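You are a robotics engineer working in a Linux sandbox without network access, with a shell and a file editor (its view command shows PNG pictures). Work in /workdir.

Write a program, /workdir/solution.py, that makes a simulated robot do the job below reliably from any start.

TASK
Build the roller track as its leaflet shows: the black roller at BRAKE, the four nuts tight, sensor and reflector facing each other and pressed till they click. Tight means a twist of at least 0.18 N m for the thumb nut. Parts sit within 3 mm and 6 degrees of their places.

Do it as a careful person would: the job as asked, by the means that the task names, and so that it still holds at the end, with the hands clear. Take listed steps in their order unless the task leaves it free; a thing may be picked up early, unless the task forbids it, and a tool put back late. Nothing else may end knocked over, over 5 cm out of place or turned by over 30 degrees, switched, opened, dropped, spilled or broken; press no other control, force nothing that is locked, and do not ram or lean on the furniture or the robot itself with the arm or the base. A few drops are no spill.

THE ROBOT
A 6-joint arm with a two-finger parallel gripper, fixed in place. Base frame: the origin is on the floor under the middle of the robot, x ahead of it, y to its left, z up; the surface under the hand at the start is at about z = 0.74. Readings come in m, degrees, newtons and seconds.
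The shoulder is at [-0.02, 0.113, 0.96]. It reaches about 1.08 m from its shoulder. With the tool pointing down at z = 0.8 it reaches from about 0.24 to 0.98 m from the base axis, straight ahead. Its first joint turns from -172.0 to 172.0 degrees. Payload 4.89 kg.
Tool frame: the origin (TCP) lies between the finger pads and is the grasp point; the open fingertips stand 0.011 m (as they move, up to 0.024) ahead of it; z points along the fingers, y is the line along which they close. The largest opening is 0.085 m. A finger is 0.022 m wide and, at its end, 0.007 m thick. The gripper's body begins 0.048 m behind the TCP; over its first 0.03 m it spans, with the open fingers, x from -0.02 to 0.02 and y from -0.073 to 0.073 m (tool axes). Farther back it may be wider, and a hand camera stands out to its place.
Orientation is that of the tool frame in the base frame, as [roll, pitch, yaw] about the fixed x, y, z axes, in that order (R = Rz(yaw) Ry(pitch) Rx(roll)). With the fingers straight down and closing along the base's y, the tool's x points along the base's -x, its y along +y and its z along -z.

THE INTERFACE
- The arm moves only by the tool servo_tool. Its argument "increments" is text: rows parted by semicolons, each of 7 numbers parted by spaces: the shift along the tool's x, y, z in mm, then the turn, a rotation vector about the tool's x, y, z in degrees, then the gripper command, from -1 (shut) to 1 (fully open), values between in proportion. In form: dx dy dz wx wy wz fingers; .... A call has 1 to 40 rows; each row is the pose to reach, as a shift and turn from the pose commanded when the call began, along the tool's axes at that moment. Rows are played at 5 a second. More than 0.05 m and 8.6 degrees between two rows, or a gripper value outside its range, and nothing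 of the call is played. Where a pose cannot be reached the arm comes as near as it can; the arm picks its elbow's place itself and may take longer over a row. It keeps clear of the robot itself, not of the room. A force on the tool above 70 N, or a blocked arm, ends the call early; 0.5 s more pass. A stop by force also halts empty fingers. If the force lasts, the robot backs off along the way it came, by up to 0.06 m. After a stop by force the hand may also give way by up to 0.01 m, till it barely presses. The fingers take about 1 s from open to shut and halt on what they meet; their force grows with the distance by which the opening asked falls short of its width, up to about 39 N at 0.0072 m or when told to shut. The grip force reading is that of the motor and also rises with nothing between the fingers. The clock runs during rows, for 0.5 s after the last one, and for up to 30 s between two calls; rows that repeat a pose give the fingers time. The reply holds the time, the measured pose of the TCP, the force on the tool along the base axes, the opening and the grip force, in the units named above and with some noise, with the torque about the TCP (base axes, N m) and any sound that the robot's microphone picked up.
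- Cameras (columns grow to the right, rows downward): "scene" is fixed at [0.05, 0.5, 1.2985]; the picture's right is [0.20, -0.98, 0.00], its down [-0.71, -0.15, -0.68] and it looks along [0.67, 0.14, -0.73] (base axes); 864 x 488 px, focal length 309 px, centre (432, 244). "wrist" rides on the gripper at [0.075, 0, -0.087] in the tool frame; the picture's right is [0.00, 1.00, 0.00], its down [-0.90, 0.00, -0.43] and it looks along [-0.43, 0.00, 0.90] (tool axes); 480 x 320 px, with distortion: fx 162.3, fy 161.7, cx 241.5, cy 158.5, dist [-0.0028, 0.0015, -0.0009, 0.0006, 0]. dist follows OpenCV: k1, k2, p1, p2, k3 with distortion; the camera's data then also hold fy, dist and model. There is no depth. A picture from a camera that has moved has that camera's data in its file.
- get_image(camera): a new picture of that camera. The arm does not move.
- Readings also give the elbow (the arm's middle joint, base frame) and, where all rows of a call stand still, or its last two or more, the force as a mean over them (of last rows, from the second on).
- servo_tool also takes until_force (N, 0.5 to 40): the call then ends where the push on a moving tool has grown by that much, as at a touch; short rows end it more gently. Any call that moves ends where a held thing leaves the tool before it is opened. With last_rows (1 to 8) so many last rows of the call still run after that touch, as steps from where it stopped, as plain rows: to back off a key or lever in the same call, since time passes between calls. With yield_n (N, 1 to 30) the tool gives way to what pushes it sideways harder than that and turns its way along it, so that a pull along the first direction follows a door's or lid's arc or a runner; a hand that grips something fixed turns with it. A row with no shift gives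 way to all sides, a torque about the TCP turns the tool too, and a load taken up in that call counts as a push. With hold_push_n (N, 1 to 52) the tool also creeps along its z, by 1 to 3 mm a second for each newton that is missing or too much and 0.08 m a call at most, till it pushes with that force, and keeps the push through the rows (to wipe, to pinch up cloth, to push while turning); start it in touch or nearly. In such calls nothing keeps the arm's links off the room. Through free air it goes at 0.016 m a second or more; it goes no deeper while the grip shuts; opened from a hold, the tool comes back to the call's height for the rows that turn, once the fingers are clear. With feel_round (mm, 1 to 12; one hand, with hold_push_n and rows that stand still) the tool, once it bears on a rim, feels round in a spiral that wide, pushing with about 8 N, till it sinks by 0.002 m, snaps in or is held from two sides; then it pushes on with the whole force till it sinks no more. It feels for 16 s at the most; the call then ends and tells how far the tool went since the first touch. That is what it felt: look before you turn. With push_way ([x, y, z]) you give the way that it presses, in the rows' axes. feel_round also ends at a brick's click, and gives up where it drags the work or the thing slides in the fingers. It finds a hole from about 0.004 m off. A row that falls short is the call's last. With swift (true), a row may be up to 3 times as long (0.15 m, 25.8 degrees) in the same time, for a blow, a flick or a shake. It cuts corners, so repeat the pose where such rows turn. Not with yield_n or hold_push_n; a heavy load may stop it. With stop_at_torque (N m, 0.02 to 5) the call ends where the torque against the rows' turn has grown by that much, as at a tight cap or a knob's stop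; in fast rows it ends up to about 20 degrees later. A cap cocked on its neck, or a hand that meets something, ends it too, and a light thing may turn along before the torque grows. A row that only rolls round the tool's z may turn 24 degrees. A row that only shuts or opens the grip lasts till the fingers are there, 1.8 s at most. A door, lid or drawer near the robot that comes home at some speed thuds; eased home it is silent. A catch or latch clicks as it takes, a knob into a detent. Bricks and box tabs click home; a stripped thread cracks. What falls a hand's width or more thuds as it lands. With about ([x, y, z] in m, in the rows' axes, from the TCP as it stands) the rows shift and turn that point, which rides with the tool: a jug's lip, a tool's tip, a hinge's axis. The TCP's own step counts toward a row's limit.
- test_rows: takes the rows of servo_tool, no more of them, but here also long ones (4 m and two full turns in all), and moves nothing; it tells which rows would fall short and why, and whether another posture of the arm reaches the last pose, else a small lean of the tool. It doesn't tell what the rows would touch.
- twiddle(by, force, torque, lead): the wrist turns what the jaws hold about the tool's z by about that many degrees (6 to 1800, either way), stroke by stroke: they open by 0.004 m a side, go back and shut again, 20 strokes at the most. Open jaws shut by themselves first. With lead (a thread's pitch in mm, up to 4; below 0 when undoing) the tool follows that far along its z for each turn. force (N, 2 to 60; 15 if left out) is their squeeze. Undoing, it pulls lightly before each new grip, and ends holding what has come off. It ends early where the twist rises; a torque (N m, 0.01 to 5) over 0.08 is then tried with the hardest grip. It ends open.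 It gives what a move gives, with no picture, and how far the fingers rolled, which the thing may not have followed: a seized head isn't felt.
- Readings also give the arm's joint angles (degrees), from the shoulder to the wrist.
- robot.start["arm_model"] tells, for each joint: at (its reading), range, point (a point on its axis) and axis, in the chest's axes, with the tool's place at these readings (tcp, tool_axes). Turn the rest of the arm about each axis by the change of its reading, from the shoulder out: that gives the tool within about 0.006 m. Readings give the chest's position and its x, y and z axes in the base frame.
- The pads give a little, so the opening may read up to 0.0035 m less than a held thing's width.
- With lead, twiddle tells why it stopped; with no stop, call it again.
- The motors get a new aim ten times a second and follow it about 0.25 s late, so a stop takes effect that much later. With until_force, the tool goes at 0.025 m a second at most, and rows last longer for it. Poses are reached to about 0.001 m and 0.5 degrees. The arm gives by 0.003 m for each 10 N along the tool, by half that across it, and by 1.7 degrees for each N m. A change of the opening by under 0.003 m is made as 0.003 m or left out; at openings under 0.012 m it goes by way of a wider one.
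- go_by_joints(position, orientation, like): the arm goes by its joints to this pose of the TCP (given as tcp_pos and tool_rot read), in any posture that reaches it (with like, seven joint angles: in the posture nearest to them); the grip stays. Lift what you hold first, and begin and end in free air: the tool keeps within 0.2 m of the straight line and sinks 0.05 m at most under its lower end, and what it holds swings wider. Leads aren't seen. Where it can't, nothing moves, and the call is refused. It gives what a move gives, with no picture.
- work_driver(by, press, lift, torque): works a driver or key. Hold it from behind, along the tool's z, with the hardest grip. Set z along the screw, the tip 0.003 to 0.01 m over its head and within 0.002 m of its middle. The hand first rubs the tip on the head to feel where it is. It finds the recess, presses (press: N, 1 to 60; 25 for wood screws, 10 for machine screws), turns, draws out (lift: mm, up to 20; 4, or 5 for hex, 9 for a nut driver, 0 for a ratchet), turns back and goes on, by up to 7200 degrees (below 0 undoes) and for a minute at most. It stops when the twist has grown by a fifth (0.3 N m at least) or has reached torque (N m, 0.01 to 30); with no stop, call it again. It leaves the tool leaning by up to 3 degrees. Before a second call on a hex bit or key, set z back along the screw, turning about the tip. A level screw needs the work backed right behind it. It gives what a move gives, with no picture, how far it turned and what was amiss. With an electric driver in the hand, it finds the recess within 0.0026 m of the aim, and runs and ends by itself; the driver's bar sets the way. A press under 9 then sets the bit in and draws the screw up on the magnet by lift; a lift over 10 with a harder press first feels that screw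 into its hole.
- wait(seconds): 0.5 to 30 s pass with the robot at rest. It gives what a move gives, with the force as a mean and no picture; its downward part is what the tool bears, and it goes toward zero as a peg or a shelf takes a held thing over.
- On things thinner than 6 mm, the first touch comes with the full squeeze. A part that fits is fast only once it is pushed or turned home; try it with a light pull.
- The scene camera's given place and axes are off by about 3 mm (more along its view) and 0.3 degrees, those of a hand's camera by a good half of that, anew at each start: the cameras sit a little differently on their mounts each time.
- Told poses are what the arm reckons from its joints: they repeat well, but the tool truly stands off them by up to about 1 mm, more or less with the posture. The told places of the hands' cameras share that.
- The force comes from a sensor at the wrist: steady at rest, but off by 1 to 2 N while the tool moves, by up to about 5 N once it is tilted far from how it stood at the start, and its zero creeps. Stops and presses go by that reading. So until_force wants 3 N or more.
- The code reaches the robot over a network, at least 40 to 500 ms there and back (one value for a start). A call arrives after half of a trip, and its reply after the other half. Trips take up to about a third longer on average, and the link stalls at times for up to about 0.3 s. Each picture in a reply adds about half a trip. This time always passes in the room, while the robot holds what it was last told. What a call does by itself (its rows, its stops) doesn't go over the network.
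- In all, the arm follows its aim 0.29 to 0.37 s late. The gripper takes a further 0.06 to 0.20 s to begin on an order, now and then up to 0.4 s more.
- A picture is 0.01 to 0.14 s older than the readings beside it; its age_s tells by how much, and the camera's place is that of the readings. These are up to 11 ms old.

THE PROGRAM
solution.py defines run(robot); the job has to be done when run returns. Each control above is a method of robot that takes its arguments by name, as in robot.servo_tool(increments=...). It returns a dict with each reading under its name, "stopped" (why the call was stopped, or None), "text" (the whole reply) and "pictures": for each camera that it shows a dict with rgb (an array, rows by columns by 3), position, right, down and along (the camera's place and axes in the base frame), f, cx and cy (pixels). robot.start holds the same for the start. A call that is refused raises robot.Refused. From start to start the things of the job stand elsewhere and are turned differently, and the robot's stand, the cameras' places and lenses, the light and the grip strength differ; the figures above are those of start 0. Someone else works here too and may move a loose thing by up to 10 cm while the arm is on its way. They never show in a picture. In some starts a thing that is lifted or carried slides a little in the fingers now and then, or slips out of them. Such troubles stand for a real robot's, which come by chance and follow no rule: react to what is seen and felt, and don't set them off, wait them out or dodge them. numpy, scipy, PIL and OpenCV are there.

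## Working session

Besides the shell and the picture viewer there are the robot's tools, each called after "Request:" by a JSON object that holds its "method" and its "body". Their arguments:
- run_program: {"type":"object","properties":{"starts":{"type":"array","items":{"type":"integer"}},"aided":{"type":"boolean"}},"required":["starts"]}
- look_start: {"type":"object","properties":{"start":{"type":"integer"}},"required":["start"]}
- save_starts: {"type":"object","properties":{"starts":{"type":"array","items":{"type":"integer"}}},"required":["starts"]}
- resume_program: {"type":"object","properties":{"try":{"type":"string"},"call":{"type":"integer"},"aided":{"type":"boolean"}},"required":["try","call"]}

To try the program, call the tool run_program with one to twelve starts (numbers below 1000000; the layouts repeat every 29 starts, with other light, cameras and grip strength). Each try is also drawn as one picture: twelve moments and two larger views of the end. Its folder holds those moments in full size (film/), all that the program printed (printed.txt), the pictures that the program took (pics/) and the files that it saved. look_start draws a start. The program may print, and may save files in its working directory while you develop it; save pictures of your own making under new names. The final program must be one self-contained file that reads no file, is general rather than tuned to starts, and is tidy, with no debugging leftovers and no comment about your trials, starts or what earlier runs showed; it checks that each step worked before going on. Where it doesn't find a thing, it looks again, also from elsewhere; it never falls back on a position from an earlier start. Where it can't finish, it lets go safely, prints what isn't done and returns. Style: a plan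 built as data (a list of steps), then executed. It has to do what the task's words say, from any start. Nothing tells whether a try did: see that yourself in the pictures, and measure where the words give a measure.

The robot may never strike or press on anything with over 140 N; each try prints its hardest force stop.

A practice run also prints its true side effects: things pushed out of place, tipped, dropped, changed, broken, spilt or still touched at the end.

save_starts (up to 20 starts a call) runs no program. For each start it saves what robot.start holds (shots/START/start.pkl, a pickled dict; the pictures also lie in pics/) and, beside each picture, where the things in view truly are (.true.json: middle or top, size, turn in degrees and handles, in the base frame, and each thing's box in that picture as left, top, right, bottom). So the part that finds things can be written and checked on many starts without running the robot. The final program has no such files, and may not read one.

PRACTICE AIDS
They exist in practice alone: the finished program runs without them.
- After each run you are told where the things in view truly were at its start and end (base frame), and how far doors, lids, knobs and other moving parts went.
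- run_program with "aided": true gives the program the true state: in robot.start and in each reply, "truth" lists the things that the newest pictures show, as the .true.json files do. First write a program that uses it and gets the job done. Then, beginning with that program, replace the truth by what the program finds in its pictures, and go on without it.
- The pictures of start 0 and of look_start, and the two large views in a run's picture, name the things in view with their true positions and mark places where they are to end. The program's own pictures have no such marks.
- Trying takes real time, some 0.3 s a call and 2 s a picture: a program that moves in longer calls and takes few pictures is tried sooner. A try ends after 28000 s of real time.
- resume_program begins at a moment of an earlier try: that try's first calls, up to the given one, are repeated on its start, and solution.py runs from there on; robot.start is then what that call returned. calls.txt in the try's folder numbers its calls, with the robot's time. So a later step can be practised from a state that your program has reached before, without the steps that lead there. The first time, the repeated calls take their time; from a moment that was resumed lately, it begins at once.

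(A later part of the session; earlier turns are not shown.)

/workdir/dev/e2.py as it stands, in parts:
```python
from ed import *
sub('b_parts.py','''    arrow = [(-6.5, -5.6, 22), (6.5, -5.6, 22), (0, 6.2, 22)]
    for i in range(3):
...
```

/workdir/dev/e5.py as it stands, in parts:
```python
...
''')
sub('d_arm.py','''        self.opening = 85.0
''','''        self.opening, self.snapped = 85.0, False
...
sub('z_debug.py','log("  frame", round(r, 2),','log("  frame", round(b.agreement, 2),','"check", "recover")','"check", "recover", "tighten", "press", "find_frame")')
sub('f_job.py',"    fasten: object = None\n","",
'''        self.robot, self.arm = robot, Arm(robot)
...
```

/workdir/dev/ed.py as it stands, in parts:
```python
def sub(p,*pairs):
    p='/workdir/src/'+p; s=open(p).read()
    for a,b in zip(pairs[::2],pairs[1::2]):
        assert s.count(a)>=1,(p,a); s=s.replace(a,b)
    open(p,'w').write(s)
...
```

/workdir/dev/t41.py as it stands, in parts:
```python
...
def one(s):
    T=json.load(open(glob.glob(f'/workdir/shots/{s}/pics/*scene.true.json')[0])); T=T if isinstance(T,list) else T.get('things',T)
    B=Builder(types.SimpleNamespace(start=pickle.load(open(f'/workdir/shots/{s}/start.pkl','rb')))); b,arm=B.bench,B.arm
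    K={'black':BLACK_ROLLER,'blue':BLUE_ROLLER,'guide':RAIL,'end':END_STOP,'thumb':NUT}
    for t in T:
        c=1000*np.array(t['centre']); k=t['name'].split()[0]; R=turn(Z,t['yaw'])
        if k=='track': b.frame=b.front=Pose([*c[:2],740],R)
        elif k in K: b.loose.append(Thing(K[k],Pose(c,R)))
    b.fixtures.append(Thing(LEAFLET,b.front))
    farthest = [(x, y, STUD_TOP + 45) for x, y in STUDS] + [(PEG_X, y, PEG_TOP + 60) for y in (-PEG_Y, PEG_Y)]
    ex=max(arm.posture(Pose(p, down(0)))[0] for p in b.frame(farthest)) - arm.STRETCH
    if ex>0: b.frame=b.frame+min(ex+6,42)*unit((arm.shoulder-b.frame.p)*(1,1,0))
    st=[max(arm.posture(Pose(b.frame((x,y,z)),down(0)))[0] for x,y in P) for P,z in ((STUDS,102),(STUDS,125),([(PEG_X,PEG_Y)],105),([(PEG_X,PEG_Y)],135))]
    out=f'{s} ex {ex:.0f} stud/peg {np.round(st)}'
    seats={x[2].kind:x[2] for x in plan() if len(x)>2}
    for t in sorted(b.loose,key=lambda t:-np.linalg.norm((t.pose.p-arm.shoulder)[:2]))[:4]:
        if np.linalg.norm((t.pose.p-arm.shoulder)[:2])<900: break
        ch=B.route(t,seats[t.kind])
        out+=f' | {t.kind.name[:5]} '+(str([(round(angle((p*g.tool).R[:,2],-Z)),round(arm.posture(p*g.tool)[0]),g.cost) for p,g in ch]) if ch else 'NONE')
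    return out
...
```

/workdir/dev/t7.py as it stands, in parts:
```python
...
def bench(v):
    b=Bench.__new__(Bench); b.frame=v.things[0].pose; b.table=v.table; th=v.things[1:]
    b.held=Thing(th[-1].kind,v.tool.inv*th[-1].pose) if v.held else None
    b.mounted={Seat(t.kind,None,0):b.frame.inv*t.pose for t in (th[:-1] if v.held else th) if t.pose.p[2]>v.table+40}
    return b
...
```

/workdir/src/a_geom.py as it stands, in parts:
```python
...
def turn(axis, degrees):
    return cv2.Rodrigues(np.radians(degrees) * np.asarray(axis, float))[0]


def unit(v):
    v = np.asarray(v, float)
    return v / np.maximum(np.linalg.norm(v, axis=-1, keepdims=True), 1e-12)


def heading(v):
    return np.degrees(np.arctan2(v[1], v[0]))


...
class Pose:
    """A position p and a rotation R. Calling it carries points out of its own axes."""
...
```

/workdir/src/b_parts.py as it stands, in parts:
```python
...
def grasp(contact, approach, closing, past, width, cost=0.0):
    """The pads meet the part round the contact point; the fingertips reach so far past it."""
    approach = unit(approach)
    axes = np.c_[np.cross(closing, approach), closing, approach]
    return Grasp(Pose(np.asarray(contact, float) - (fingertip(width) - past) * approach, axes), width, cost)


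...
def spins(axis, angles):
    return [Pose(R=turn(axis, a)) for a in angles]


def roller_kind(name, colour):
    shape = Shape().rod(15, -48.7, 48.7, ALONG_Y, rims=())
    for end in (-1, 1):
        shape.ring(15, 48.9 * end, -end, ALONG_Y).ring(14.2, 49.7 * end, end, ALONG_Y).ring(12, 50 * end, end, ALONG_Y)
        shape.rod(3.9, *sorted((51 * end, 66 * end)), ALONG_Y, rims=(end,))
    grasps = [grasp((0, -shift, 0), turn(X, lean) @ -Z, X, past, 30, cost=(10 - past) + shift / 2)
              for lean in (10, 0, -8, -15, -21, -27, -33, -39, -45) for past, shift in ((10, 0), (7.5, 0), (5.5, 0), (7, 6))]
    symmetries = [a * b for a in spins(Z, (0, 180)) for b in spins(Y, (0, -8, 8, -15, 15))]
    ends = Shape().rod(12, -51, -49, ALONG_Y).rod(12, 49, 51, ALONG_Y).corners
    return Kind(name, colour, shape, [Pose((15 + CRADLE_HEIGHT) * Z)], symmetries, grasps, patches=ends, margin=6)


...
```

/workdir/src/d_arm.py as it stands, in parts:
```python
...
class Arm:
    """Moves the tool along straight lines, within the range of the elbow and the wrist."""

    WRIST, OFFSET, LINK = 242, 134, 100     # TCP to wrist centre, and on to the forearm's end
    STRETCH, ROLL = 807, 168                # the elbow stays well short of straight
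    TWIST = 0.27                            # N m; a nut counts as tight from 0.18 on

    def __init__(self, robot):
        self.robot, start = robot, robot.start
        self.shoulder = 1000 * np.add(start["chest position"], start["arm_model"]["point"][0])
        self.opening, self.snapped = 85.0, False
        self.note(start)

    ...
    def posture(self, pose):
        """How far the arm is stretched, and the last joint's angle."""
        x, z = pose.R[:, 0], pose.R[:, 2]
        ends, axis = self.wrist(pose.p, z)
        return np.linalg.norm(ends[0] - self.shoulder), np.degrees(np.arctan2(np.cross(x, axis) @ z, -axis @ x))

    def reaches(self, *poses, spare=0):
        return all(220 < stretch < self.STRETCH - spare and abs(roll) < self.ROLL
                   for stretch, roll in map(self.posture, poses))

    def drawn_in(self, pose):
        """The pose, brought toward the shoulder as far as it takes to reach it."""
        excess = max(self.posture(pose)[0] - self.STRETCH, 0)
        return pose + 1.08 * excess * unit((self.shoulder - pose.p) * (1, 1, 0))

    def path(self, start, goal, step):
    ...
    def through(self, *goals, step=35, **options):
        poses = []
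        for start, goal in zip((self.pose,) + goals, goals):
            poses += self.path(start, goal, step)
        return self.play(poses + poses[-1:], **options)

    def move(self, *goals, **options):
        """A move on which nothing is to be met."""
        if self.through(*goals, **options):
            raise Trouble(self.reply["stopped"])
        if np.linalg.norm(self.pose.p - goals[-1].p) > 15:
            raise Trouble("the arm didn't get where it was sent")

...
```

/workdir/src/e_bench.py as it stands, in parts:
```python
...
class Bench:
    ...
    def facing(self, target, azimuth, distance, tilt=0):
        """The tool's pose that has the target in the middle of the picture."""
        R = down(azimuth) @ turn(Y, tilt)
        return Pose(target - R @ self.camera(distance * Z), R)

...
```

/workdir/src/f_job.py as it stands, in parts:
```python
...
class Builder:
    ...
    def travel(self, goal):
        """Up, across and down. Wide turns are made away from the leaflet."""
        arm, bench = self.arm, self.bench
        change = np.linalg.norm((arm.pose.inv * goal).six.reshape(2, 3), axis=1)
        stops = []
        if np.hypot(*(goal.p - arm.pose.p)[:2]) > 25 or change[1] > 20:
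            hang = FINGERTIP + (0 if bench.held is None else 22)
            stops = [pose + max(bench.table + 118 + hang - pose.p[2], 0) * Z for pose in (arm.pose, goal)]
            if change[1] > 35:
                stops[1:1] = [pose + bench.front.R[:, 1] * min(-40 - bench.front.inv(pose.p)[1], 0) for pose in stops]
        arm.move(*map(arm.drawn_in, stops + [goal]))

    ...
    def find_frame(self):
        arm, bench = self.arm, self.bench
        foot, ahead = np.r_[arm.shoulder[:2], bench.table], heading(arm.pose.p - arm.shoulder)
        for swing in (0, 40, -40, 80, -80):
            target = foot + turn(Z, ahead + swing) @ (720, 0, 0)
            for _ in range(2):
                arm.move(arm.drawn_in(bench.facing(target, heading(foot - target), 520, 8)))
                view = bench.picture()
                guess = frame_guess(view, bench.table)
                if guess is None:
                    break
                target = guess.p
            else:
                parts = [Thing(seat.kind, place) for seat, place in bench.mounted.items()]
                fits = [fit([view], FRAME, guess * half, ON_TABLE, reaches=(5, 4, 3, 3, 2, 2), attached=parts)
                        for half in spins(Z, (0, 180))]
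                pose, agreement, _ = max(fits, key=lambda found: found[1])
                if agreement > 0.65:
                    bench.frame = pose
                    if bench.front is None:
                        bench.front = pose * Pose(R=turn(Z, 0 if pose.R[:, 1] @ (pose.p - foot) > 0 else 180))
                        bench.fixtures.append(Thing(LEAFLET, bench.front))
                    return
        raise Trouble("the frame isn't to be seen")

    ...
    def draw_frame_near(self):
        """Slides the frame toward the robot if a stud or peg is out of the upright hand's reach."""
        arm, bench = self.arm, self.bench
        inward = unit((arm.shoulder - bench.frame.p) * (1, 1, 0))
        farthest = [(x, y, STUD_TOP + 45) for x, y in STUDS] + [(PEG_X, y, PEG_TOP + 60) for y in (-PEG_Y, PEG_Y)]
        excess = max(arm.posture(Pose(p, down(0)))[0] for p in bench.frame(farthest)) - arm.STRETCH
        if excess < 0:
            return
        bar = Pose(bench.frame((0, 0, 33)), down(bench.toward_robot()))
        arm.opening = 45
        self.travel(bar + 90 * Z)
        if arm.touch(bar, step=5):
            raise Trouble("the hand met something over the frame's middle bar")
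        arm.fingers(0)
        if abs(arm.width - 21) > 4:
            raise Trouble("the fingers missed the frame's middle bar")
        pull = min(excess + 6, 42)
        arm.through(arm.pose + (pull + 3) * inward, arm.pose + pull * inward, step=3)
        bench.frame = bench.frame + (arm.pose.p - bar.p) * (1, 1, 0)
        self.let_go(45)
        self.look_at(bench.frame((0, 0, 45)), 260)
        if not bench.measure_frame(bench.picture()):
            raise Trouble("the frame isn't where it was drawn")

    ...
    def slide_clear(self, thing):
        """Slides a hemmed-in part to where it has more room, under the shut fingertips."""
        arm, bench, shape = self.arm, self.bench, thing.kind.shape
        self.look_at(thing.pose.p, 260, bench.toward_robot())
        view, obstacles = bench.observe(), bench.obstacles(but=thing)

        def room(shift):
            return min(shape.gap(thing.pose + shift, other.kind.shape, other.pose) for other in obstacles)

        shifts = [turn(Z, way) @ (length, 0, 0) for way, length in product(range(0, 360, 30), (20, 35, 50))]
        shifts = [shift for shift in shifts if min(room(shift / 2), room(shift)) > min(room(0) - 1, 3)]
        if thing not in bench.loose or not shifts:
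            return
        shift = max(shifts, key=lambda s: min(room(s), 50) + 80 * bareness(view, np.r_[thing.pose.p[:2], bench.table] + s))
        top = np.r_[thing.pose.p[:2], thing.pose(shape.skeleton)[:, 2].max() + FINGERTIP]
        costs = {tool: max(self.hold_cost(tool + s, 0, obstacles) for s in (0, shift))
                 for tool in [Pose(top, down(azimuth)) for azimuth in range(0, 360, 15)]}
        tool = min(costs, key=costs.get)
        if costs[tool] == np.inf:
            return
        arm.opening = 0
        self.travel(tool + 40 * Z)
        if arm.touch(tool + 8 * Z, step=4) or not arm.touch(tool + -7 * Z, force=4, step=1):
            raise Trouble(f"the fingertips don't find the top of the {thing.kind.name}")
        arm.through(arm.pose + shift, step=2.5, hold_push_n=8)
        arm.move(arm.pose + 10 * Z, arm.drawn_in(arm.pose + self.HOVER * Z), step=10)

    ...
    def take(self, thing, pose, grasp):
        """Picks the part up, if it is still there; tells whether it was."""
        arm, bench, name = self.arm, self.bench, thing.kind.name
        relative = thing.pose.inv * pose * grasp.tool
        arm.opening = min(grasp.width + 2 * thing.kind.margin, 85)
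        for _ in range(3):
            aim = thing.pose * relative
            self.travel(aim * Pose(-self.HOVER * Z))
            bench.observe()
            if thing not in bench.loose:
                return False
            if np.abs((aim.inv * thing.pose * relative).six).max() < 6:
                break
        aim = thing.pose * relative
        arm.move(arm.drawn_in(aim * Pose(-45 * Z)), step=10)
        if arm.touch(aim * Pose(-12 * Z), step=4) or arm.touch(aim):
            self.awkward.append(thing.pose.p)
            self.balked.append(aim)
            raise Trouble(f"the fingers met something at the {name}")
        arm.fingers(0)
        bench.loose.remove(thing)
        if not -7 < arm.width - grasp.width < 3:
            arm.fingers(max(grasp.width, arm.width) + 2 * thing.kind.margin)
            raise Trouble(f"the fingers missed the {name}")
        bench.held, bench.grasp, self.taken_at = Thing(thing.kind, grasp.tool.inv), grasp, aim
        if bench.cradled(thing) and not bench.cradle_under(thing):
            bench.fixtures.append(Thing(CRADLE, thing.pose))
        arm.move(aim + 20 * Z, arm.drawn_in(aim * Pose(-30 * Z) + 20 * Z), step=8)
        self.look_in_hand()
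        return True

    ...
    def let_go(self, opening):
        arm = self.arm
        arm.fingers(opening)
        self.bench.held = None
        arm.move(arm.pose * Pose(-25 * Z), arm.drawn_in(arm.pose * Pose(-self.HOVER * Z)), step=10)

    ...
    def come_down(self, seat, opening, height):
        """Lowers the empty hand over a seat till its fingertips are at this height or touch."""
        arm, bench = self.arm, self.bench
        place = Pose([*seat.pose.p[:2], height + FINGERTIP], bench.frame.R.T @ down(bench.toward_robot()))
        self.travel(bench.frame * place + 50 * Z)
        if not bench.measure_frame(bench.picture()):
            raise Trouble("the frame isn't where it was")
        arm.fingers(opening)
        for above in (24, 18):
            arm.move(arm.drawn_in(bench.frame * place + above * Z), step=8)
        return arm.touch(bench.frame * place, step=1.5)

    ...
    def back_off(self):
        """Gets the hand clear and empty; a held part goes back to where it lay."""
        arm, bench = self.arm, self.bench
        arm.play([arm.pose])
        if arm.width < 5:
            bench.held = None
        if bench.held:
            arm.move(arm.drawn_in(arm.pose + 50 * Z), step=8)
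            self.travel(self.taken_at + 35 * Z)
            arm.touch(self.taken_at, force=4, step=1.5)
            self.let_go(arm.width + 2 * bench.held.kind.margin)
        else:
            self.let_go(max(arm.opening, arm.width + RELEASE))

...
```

```bash
cd /workdir/dev; python3 - <<'E'
from ed import *
sub('d_arm.py','STRETCH, ROLL = 807, 168 ','STRETCH, ROLL = 808, 168 ',
'''        excess = max(self.posture(pose)[0] - self.STRETCH, 0)
        return pose + 1.08 * excess * unit((self.shoulder - pose.p) * (1, 1, 0))
''','''        for _ in range(3):
            excess = max(self.posture(pose)[0] - self.STRETCH, 0)
            pose = pose + 1.05 * excess * unit((self.shoulder - pose.p) * (1, 1, 0))
        return pose
''',
'''        poses = []
        for start, goal in zip((self.pose,) + goals, goals):
''','''        poses, goals = [], [self.drawn_in(goal) for goal in goals]
        for start, goal in zip([self.pose] + goals, goals):
''',
'''self.pose.p - goals[-1].p) > 15''','''self.pose.p - self.drawn_in(goals[-1]).p) > 15''')
sub('f_job.py',
'arm.move(*map(arm.drawn_in, stops + [goal]))','arm.move(*stops, goal)',
'arm.move(arm.drawn_in(bench.facing(target, heading(foot - target), 520, 8)))','arm.move(bench.facing(target, heading(foot - target), 520, 8))',
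'arm.drawn_in(arm.pose + self.HOVER * Z)','arm.pose + self.HOVER * Z',
'''        arm.move(arm.drawn_in(aim * Pose(-45 * Z)), step=10)
''','''        if not arm.reaches(aim):
            return False
        arm.move(aim * Pose(-45 * Z), step=10)
''',
'arm.drawn_in(aim * Pose(-30 * Z) + 20 * Z)','aim * Pose(-30 * Z) + 20 * Z',
'arm.drawn_in(arm.pose * Pose(-self.HOVER * Z))','arm.pose * Pose(-self.HOVER * Z)',
'arm.drawn_in(bench.frame * place + above * Z)','bench.frame * place + above * Z',
'arm.drawn_in(arm.pose + 50 * Z)','arm.pose + 50 * Z',
'pull = min(excess + 6, 42)','pull = min(excess + 6, 44)',
'''        if excess < 0:
            return''','''        if excess < -2:
            return''')
sub('b_parts.py',
'''    grasps = [grasp((0, -shift, 0), turn(X, lean) @ -Z, X, past, 30, cost=(10 - past) + shift / 2)
              for lean in (10, 0, -8, -15, -21, -27, -33, -39, -45) for past, shift in ((10, 0), (7.5, 0), (5.5, 0), (7, 6))]''',
'''    grasps = [grasp((0, shift, 0), turn(X, lean) @ -Z, X, past, 30, cost=(10 - past) + abs(shift) / 2)
              for lean in (10, 0, -8, -15, -21, -27, -33, -39, -45)
              for past, shift in ((10, 0), (7.5, 0), (5.5, 0), (7, -6), (6, 9))]''',
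'spins(Y, (0, -8, 8, -15, 15))','spins(Y, (0, -8, 8, -15, 15, -30, 30, -42, 42))')
E
grep -n drawn_in ../src/*.py; sed -i 's/min(ex+6,42)/min(ex+6,44)/; s/if ex>0:/if ex>-2:/; s/seats={x\[2\].kind:x\[2\] for x in plan() if len(x)>2}/seats={x[2].kind:x[2] for x in plan() if len(x)>2 and x[0]!="lay in the blue roller 6"}/' t41.py; time python3 t41.py 1 4 8 10 20 21 27 28; python3 t42.py | tail -6
```

```text
../src/d_arm.py:43:    def drawn_in(self, pose):
../src/d_arm.py:57:            return self.drawn_in(Pose(p, np.c_[x, np.cross(z, x), z]))
../src/d_arm.py:78:        poses, goals = [], [self.drawn_in(goal) for goal in goals]
../src/d_arm.py:87:        if np.linalg.norm(self.pose.p - self.drawn_in(goals[-1]).p) > 15:
../src/f_job.py:46:        pose = self.arm.drawn_in(self.bench.facing(target, azimuth, distance, tilt))
../src/f_job.py:48:            pose = self.arm.drawn_in(pose + 15 * Z)
1 ex 40 stud/peg [799. 803. 790. 795.] | blue  [(15, 790, 0.0), (15, 629, 0.0)] | blue  [(8, 798, 0.0), (8, 659, 0.0)] | blue  [(8, 783, 0.0), (8, 659, 0.0)] | blue  [(8, 776, 0.0), (8, 659, 0.0)]
4 ex 15 stud/peg [778. 782. 797. 802.] | blue  [(27, 789, 0.0), (27, 598, 0.0)] | blue  [(15, 804, 0.0), (15, 643, 0.0)] | blue  [(15, 782, 0.0), (15, 643, 0.0)]
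8 ex 35 stud/peg [777. 781. 797. 803.] | blue  [(36, 805, 4.5), (33, 576, 4.5)] | blue  [(33, 796, 0.0), (33, 579, 0.0)] | blue  [(21, 795, 0.0), (21, 619, 0.0)]
10 ex -1 stud/peg [777. 781. 797. 802.] | blue  [(21, 797, 0.0), (21, 619, 0.0)] | blue  [(15, 783, 0.0), (15, 643, 0.0)] | blue  [(8, 791, 0.0), (8, 672, 0.0)] | blue  [(8, 794, 0.0), (0, 708, 0.0)]
20 ex 29 stud/peg [778. 782. 797. 803.] | blue  [(15, 803, 0.0), (15, 643, 0.0)] | blue  [(8, 781, 0.0), (8, 673, 0.0)] | blue  [(8, 785, 0.0), (0, 709, 0.0)] | black [(8, 802, 0.0), (0, 701, 0.0)]
21 ex -20 stud/peg [762. 766. 783. 788.] | blue  [(27, 803, 0.0), (27, 582, 0.0)] | blue  [(15, 799, 0.0), (15, 627, 0.0)] | thumb NONE | black [(8, 800, 0.0), (0, 696, 0.0)]
27 ex 29 stud/peg [797. 801. 788. 793.] | blue  [(21, 804, 4.5), (15, 626, 4.5)] | blue  [(8, 794, 0.0), (0, 694, 0.0)] | blue  [(8, 783, 0.0), (8, 657, 0.0)] | blue  [(0, 802, 0.0), (0, 694, 0.0)]
28 ex -7 stud/peg [786. 790. 796. 801.] | blue  [(15, 788, 0.0), (15, 638, 0.0)] | blue  [(8, 798, 0.0), (8, 668, 0.0)] | blue  [(8, 784, 0.0), (8, 668, 0.0)] | blue  [(8, 802, 0.0), (0, 704, 0.0)]
-100.0 [(36, 805, 4.5), (33, 569, 4.5)]
-54.0 [(36, 805, 4.5), (33, 565, 4.5)]
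-8.0 [(36, 805, 4.5), (33, 566, 4.5)]
38.0 [(36, 805, 4.5), (33, 569, 4.5)]
84.0 [(36, 805, 4.5), (33, 575, 4.5)]
130.0 None
real	0m7.063s
user	0m13.320s
sys	0m0.120s
```

```bash
cd /workdir; wc -l src/*.py; ls dev runs | head -150; cat src/a_geom.py src/b_parts.py
```

```text
  180 src/a_geom.py
  209 src/b_parts.py
  320 src/c_see.py
  109 src/d_arm.py
  140 src/e_bench.py
  515 src/f_job.py
   70 src/z_debug.py
 1543 total
dev:
arm0.py
base.py
build.py
c.png
c1.png
cal0.pkl
calib.py
e1.py
e2.py
e3.py
e4.py
e5.py
ed.py
eng.py
fin.py
geo.py
h_drop.py
h_dropdata.py
h_dropr.py
h_slide.py
lg.py
lib.py
m_scene0.png
m_scene1.png
m_scene2.png
m_wrist0.png
m_wrist1.png
m_wrist2.png
mont.py
ov.py
reach.py
show.py
slips.py
src_016
st.py
t1.py
t10.py
t11.py
t12.py
t13.py
t14.py
t15.py
t16.py
t17.py
t18.py
t19.py
t2.py
t20.py
t21.py
t22.py
t23.py
t24.py
t25.py
t26.py
t27.py
t3.py
t30.py
t31.py
t32.py
t33.py
t34.py
t35.py
t36.pkl
t36.py
t37.py
t38.py
t39.py
t4.py
t40.py
t41.py
t42.py
t43.py
t5.py
t6.py
t7.py
t8.py
t9.py
tab.py
th.py

runs:
002_start1
004_start0
005_start0
006_start0
007_start1
007_start2
007_start3
007_start4
007_start5
007_start6
008_start0
009_start0
009_start3
010_start0
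010_start1
010_start2
010_start3
010_start4
010_start5
011_start1
012_start6
012_start7
012_start8
012_start9
013_start6
013_start7
013_start8
014_start10
014_start11
014_start8
015_start12
015_start13
015_start14
015_start15
015_start16
015_start17
016_start18
016_start19
016_start20
016_start21
016_start22
016_start23
017_start24
017_start25
018_start24
018_start25
018_start26
019_start24
019_start26
020_start24
020_start25
021_start23
021_start26
022_start23
022_start24
022_start25
022_start26
022_start27
022_start28
023_start0
023_start1
023_start2
023_start26
023_start27
023_start3
024_start10
024_start11
024_start12
"""Builds the roller track of the leaflet: rollers, rails, nuts, end stop, reflector and sensor.

Lengths are in mm and angles in degrees. Things are found by their colour in the hand camera's
pictures and measured by fitting the edges of their models to the edges seen.
"""
from dataclasses import dataclass, field
from functools import cache, cached_property
from heapq import heappop, heappush
from itertools import count, cycle, product

import cv2
import numpy as np
from scipy.optimize import minimize
from scipy.spatial import cKDTree
from scipy.spatial.transform import Rotation

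X, Y, Z = np.eye(3)
TABLE_HEIGHT = 740.0


class Trouble(Exception):
    """Something didn't work; the step may be tried again."""


# ---------------------------------------------------------------------------------------------
# Geometry
# ---------------------------------------------------------------------------------------------

def turn(axis, degrees):
    return cv2.Rodrigues(np.radians(degrees) * np.asarray(axis, float))[0]


def unit(v):
    v = np.asarray(v, float)
    return v / np.maximum(np.linalg.norm(v, axis=-1, keepdims=True), 1e-12)


def heading(v):
    return np.degrees(np.arctan2(v[1], v[0]))


def angle(a, b):
    return np.degrees(np.arccos(np.clip(unit(a) @ unit(b), -1, 1)))


def wrap(degrees):
    return (degrees + 180) % 360 - 180


def down(azimuth):
    """The tool pointing down, with its x (the camera's side) toward this azimuth."""
    return turn(Z, azimuth) @ np.diag([1.0, -1.0, -1.0])


class Pose:
    """A position p and a rotation R. Calling it carries points out of its own axes."""

    def __init__(self, p=(0, 0, 0), R=np.eye(3)):
        self.p, self.R = np.array(p, float), np.array(R, float)

    def __call__(self, points):
        return np.asarray(points, float) @ self.R.T + self.p

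    def __mul__(self, other):
        return Pose(self(other.p), self.R @ other.R)

    def __add__(self, shift):
        return Pose(self.p + shift, self.R)

    @property
    def inv(self):
        return Pose(-self.R.T @ self.p, self.R.T)

    @property
    def six(self):
        """Shift and rotation vector."""
        return np.r_[self.p, Rotation.from_matrix(self.R).as_rotvec(degrees=True)]

    @staticmethod
    def of(six):
        return Pose(six[:3], turn(six[3:], 1))

    def moved(self, six, about):
        """Shifted along the axes of another pose, and turned about them."""
        return about * Pose.of(six) * about.inv * self


class Shape:
    """Convex solids, which hide and obstruct, and points on the edges that a camera can see."""

    SPACING = 1.5

    def __init__(self):
        self.solids, self.corners, self.rods, self.lines = [], [], [], []

    def line(self, a, b, face1, face2):
        a, b = np.asarray(a, float), np.asarray(b, float)
        n = max(1, round(np.linalg.norm(b - a) / self.SPACING))
        points = a + np.outer((np.arange(n) + 0.5) / n, b - a)
        self.lines.append(np.hstack([points, np.tile(np.r_[unit(b - a), face1, face2], (n, 1))]))
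        return self

    def prism(self, outline, low, high, at=Pose(), solid=True, edges=True):
        """A counter-clockwise outline drawn out along z."""
        flat = np.c_[np.asarray(outline, float), np.zeros(len(outline))]
        sides = unit(np.cross(np.roll(flat, -1, 0) - flat, Z)) @ at.R.T
        bottom, top, up = at(flat + low * Z), at(flat + high * Z), at.R[:, 2]
        if solid:
            normals = np.vstack([sides, up, -up])
            self.solids.append((normals, np.sum(normals * np.vstack([bottom, top[0], bottom[0]]), 1)))
            self.corners.append(np.vstack([bottom, top]))
        for i in range(len(flat) if edges else 0):
            self.line(bottom[i - 1], bottom[i], sides[i - 1], -up)
            self.line(top[i - 1], top[i], sides[i - 1], up)
            self.line(bottom[i], top[i], sides[i - 1], sides[i])
        return self

    def box(self, xs, ys, zs, **how):
        (x0, x1), (y0, y1) = sorted(xs), sorted(ys)
        return self.prism([(x0, y0), (x1, y0), (x1, y1), (x0, y1)], *zs, **how)

    def ring(self, radius, z, facing, at=Pose(), rim=False):
        """The mouth of a hole in a face, or the rim of a rod."""
        a = np.linspace(0, 2 * np.pi, max(12, round(2 * np.pi * radius / self.SPACING)), endpoint=False)
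        out = np.c_[np.cos(a), np.sin(a), 0 * a]
        face = np.tile(facing * Z, (len(a), 1))
        directions = [np.cross(Z, out), face, out if rim else face]
        self.lines.append(np.hstack([at(radius * out + z * Z)] + [v @ at.R.T for v in directions]))
        return self

    def rod(self, radius, low, high, at=Pose(), rims=(-1, 1), edges=True):
        a = np.linspace(0, 2 * np.pi, 16, endpoint=False)
        self.prism(radius * np.c_[np.cos(a), np.sin(a)], low, high, at, edges=False)
        if edges:
            heights = np.arange(low + self.SPACING / 2, high, self.SPACING)
            self.rods.append((at(np.outer(heights, Z)), at.R[:, 2], radius))
            for facing in rims:
                self.ring(radius, high if facing > 0 else low, facing, at, rim=True)
        return self

    def edges(self, eye):
        """Points on the edges that face the eye, and the edges' directions there."""
        rows = np.vstack(self.lines)
        sight = eye - rows[:, :3]
        rows = rows[(np.sum(sight * rows[:, 6:9], 1) > 0) | (np.sum(sight * rows[:, 9:], 1) > 0)]
        points, along = [rows[:, :3]], [rows[:, 3:6]]
        for middles, axis, radius in self.rods:
            out = eye - middles[0]
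            out = out - axis * (out @ axis)
            c = min(radius / max(np.linalg.norm(out), 1e-6), 0.99)
            for side in (-1, 1):
                across = side * np.sqrt(1 - c * c) * np.cross(axis, unit(out))
                points.append(middles + radius * (c * unit(out) + across))
                along.append(np.tile(axis, (len(middles), 1)))
        return np.vstack(points), np.vstack(along)

    def hides(self, eye, points, margin=-0.15):
        hidden = np.zeros(len(points), bool)
        for normals, offsets in self.solids:
            rate = normals @ (points - eye).T
            t = (offsets + margin - normals @ eye)[:, None] / np.where(np.abs(rate) < 1e-9, 1e-9, rate)
            enters, leaves = np.where(rate < 0, t, 0).max(0), np.where(rate >= 0, t, 1).min(0)
            hidden |= np.maximum(enters, 0) < np.minimum(leaves, 1)
        return hidden

    @cached_property
    def skeleton(self):
        return np.vstack(self.corners + [np.vstack(self.lines)[::3, :3]])

    def distance(self, points):
        """How near the nearest of the points comes, up to 90 mm; below 0 inside."""
        points = points[np.all((points > self.skeleton.min(0) - 90) & (points < self.skeleton.max(0) + 90), 1)]
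        return min((normals @ points.T - offsets[:, None]).max(0).min(initial=90) for normals, offsets in self.solids)

    def gap(self, pose, other, place):
        """How near this shape, in its pose, comes to another one in its place."""
        relative = pose.inv * place
        return min(self.distance(relative(other.skeleton)), other.distance(relative.inv(self.skeleton)))


# ---------------------------------------------------------------------------------------------
# The parts. The frame's origin is on the table under its middle; its x points to the end stop
# and its y to the red bracket. A part's origin is its middle, with the axes it has when mounted.
# ---------------------------------------------------------------------------------------------

SLOTS = [-146 + 46 * k for k in range(7)]          # the first is the one marked BRAKE
STUDS = list(product((-123, 107), (-60, 60)))
STUD_TOP, RAIL_TOP, PLATE_TOP = 88, 76, 60
PEG_X, PEG_Y, PEG_TOP = 61, 86, 74
PIN_X, PIN_TOP = 168, 64
CRADLE_HEIGHT = 6                                  # how far it holds a roller off the table
ALONG_X, ALONG_Y = Pose(R=np.c_[Y, Z, X]), Pose(R=turn(X, -90))
ON_TABLE = (30, 30, 0, 0, 0, 20)                   # how far a pose may be off, axis by axis
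RELEASE = 6                                        # how much wider the fingers open at a seat
FINGERTIP = 23.7                                   # ahead of the TCP, with the fingers nearly shut


def fingertip(opening):
    """How far ahead of the TCP the fingertips stand; they swing back as they open."""
    return np.sqrt(57.5 ** 2 - (opening / 2 - 5.7) ** 2) - 33.6


def frame_shape():
    shape = Shape()
    outline = [(-180, 4), (180, 4), (180, PLATE_TOP)]
    for x in SLOTS[::-1]:
        outline += [(x + 7.4, PLATE_TOP), (x + 4.5, 57), (x + 4.5, 43),
                    (x - 4.5, 43), (x - 4.5, 57), (x - 7.4, PLATE_TOP)]
    outline.append((-180, PLATE_TOP))
    for side in (-1, 1):
        plate = sorted((53 * side, 67 * side))
        shape.prism(outline, *plate, at=Pose(R=turn(X, 90)), solid=False)
        shape.box((-180, 180), plate, (4, 43), edges=False)
        for tooth in zip([-180] + [x + 4.5 for x in SLOTS], [x - 4.5 for x in SLOTS] + [180]):
            shape.box(tooth, plate, (42, PLATE_TOP - 1), edges=False)
        shape.rod(3.8, 44, PIN_TOP - 1, Pose((PIN_X, 25 * side, 0)), rims=(1,))
        shape.box((PEG_X - 13.2, PEG_X + 13.2), (67 * side, 100 * side), (48.3, PLATE_TOP))
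        shape.box((PEG_X - 4, PEG_X + 4), (PEG_Y * side - 4, PEG_Y * side + 4), (PLATE_TOP, PEG_TOP), edges=False)
        shape.line((PEG_X - 12, 93 * side, PLATE_TOP), (PEG_X + 12, 93 * side, PLATE_TOP), Z, Z)
    for x, y in STUDS:
        shape.rod(2.8, PLATE_TOP, STUD_TOP - 1.5, Pose((x, y, 0)), rims=(1,))
    for x, top in ((-165.2, 23), (0, 23.8), (PIN_X, 43.8)):
        shape.box((x - 10.9, x + 10.9), (-53, 53), (4, top))
    return shape


def drilled_bar(half, radius, holes):
    shape = Shape().box(*[(-h, h) for h in half])
    for hole, facing in product(holes, (-1, 1)):
        shape.ring(radius, facing * half[2], facing, Pose((*hole, 0)))
    return shape


@dataclass
class Grasp:
    tool: Pose          # in the part's axes
    width: float
    cost: float = 0.0


def grasp(contact, approach, closing, past, width, cost=0.0):
    """The pads meet the part round the contact point; the fingertips reach so far past it."""
    approach = unit(approach)
    axes = np.c_[np.cross(closing, approach), closing, approach]
    return Grasp(Pose(np.asarray(contact, float) - (fingertip(width) - past) * approach, axes), width, cost)


def turning_grasps(half, closing, width, middle=(0, 0, 0)):
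    """Grasps of a block over each face and slanting over each edge round the closing axis."""
    a, b = [axis for axis in (X, Y, Z) if not axis @ closing]
    found = []
    for sign_a, sign_b, slant, side in product((-1, 1), (-1, 1), (0, 35, 45, 55, 90), (-1, 1)):
        c, s = np.cos(np.radians(slant)), np.sin(np.radians(slant))
        inset = min(a @ half, b @ half, 11)
        contact = middle + sign_a * a * (a @ half - inset) * (slant < 90) + sign_b * b * (b @ half - inset) * (slant > 0)
        rooms = [(2 * (axis @ half) - inset - 2.5 - 11 * across) / ahead
                 for axis, ahead, across in ((a, c, s), (b, s, c)) if ahead > 0.1]
        found.append(grasp(contact, -sign_a * c * a - sign_b * s * b, side * closing, min(*rooms, 7), width))
    return found


@dataclass(eq=False)
class Kind:
    name: str
    colour: str
    shape: Shape
    rests: list = None              # the ways it can lie on the table, as poses over the table
    symmetries: list = None
    grasps: list = None             # those with which it can be mounted
    turning: list = field(default_factory=list)     # those with which it can be turned over
    faces: list = ()                # for each: points a mm apart, its normal, and the points' tints
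    patches: list = ()              # the corners of its places of another colour
    margin: float = 5.0             # between finger and part before the fingers shut
    clarity: float = 0.78           # the share of its edges that shows in a good picture
    play: tuple = (3, 1, 1, 0.1, 4, 0.5)            # how far it may be off in the fingers


def resting(shape, *rotations):
    return [Pose(-Z * (np.vstack(shape.corners) @ R.T)[:, 2].min(), R) for R in rotations]


def spins(axis, angles):
    return [Pose(R=turn(axis, a)) for a in angles]


def roller_kind(name, colour):
    shape = Shape().rod(15, -48.7, 48.7, ALONG_Y, rims=())
    for end in (-1, 1):
        shape.ring(15, 48.9 * end, -end, ALONG_Y).ring(14.2, 49.7 * end, end, ALONG_Y).ring(12, 50 * end, end, ALONG_Y)
        shape.rod(3.9, *sorted((51 * end, 66 * end)), ALONG_Y, rims=(end,))
    grasps = [grasp((0, shift, 0), turn(X, lean) @ -Z, X, past, 30, cost=(10 - past) + abs(shift) / 2)
              for lean in (10, 0, -8, -15, -21, -27, -33, -39, -45)
              for past, shift in ((10, 0), (7.5, 0), (5.5, 0), (7, -6), (6, 9))]
    symmetries = [a * b for a in spins(Z, (0, 180)) for b in spins(Y, (0, -8, 8, -15, 15, -30, 30, -42, 42))]
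    ends = Shape().rod(12, -51, -49, ALONG_Y).rod(12, 49, 51, ALONG_Y).corners
    return Kind(name, colour, shape, [Pose((15 + CRADLE_HEIGHT) * Z)], symmetries, grasps, patches=ends, margin=6)


def rail_kind():
    shape = drilled_bar((150, 8, 8), 3.65, [(-115, 0), (115, 0)])
    grasps = [grasp((x, 0, 0), -Z, -Y, 5, 16, cost) for x, cost in ((26, 0), (40, 6), (55, 14))]
    return Kind("guide rail", "white", shape, resting(shape, np.eye(3)), spins(Z, (0, 180)), grasps, clarity=0.95)


def nut_kind():
    shape = Shape().rod(12.9, -2, 7.2).rod(7, -7.4, -1, rims=(-1,)).ring(3, 7.2, 1).ring(3, -7.4, -1)
    grasps = [grasp((0, 0, 2.5), turn(Y, lean) @ -Z, Y, 6.5 - abs(lean) / 8, 26) for lean in (0, 10, -10, 20, -20)]
    for side, slant in product((-1, 1), (35, 45, 55, 125)):
        # The fingertips' corners keep just off the table, whether the nut lies flat or stands on its rim.
        approach = turn(Y, side * slant) @ -Z
        tip = np.sign(approach) * ((10.5, 0, 4.9) - 11 * np.abs(approach[::-1]))
        grasps.append(grasp(tip, approach, Y, 0, 26))
    rests = resting(shape, *[turn(Y, a) for a in (0, 180, 90, -90)])
    return Kind("thumb nut", "dark", shape, rests, spins(Z, range(0, 360, 15)), grasps[:1], grasps[1:],
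                clarity=0.5, play=(2, 0.5, 0.6, 0, 0, 0))


def stop_kind():
    half = np.array([9, 40, 18])
    shape = drilled_bar(half, 4.4, [(0, -25), (0, 25)])
    grasps = [grasp((0, 0, 6), turn(X, lean) @ -Z, X, 8, 18) for lean in (0, -10, -20, 10, 20)]
    symmetries = [a * b for a in spins(Z, (0, 180)) for b in spins(Y, (0, 180))]
    return Kind("end stop", "orange", shape, resting(shape, np.eye(3), turn(Y, 90)), symmetries, grasps,
                turning_grasps(half, Y, 80))


def optic_kind(name, colour, window):
    """Sensor and reflector: a block with a socket below, an arrow on top and a window toward y."""
    half = np.array([11, 9, 22])
    shape = Shape().box(*[(-h, h) for h in half])
    if window == "lens":
        shape.rod(8, 8, 13, Pose((0, 0, 11)) * ALONG_Y, edges=False)
    else:
        shape.box((-9, 9), (8, 11.5), (0, 20), edges=False)
    depth = np.vstack(shape.corners)[:, 1].max()
    faces = []
    for axis, side in product((X, Y, Z), (-1, 1)):
        x, y, z = np.array(list(product(*[[side * h] if a else np.arange(2 - h, h - 1) for a, h in zip(axis, half)]))).T
        pane = (y == 9) & (np.hypot(x, z - 11) < 8 if window == "lens" else z >= 0)
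        arrow, socket = (z == 22) & (y > -6) & (abs(x) < (6 - y) * 0.55), (z == -22) & (abs(x) < 5) & (abs(y) < 5)
        points = np.c_[x, np.where(pane, depth, y), z]
        blur = np.exp(-np.sum((points[:, None] - points) ** 2, 2) / 4.5)
        faces.append((points, side * axis, blur @ np.select([pane, arrow, socket], [0.2, 0, 0.45], 1) / blur.sum(1)))
    rests = resting(shape, np.eye(3), *[turn(X, 90) @ turn(Z, a) for a in (0, 90, 180, 270)], turn(X, 180))
    grasps = [grasp((0, 0, 11), -Z, side * X, 11, 22) for side in (-1, 1)]
    turning = (turning_grasps(half, X, 22) + turning_grasps(half, Y, 9 + depth, (0, (depth - 9) / 2, 0)))
    return Kind(name, colour, shape, rests, [Pose()], grasps, turning, faces, shape.corners[1:],
                margin=7, clarity=0.72, play=(3, 1, 1, 0.1, 1, 0.5))


SEAM = np.array([(*side * half * axis + along * np.cross(Z, axis) - 6 * Z, *side * axis)
                 for axis, half in ((X, 11), (Y, 9)) for side in (-1, 1) for along in range(-7, 8)])
FRAME = frame_shape()
BLUE_ROLLER, BLACK_ROLLER = roller_kind("blue roller", "blue"), roller_kind("black roller", "dark")
RAIL, NUT, END_STOP = rail_kind(), nut_kind(), stop_kind()
SENSOR, REFLECTOR = optic_kind("sensor", "yellow", "lens"), optic_kind("reflector", "red", "mirror")
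TRACK = Kind("frame", None, FRAME)
CRADLE = Kind("cradle", None, Shape().box((-25, 25), (-48, 48), (-20, 0)))
CRADLE_FLOOR = Kind("cradle's floor", None, Shape().box((-45, 45), (-30, 30), (-21, -17)))
LEAFLET = Kind("leaflet", None, Shape().prism([(135, 0), (260, 0), (260, 300), (215, 300)], -215, 215, ALONG_X))
ROLLERS = [BLUE_ROLLER, BLACK_ROLLER]
KINDS = [*ROLLERS, RAIL, NUT, END_STOP, SENSOR, REFLECTOR]


@dataclass(eq=False)
class Thing:
    kind: Kind
    pose: Pose
    score: float = 0.0
    seen_from: float = np.inf       # the camera's distance; more, if only a part of it showed
    sure: bool = False              # whether it is known which way round it lies


@cache
def hand_shape(opening):
    """Fingers, their linkages, palm, wrist and camera, in the tool's axes."""
    h = opening / 2
    tip, crank = fingertip(opening), 0.58 - np.arcsin((h - 5.7) / 57.5)
    elbow = np.array([30.6, -83.5]) + 37.7 * np.array([np.cos(crank), np.sin(crank)])
    finger = [(h, tip), (h, tip - 44), (h + 13, tip - 44), (h + 11, tip - 6), (h + 7, tip)]
    linkage = [(h + 2, tip - 42), (8, -78), (30, -90), elbow, (h + 31, tip - 49), (h + 12, tip - 39)]
    shape = Shape()
    for half in spins(Z, (0, 180)):
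        for outline, depth in ((finger, 11), (linkage, 15)):
            shape.prism(cv2.convexHull(np.float32(outline))[:, 0], -depth, depth, half * ALONG_X)
    shape.box((-32, 32), (-38, 38), (-80, -62)).box((-40, 40), (-45, 45), (-150, -75))
    return shape.box((-55, 55), (-55, 55), (-290, -150)).box((55, 100), (-22, 22), (-120, -74))
```

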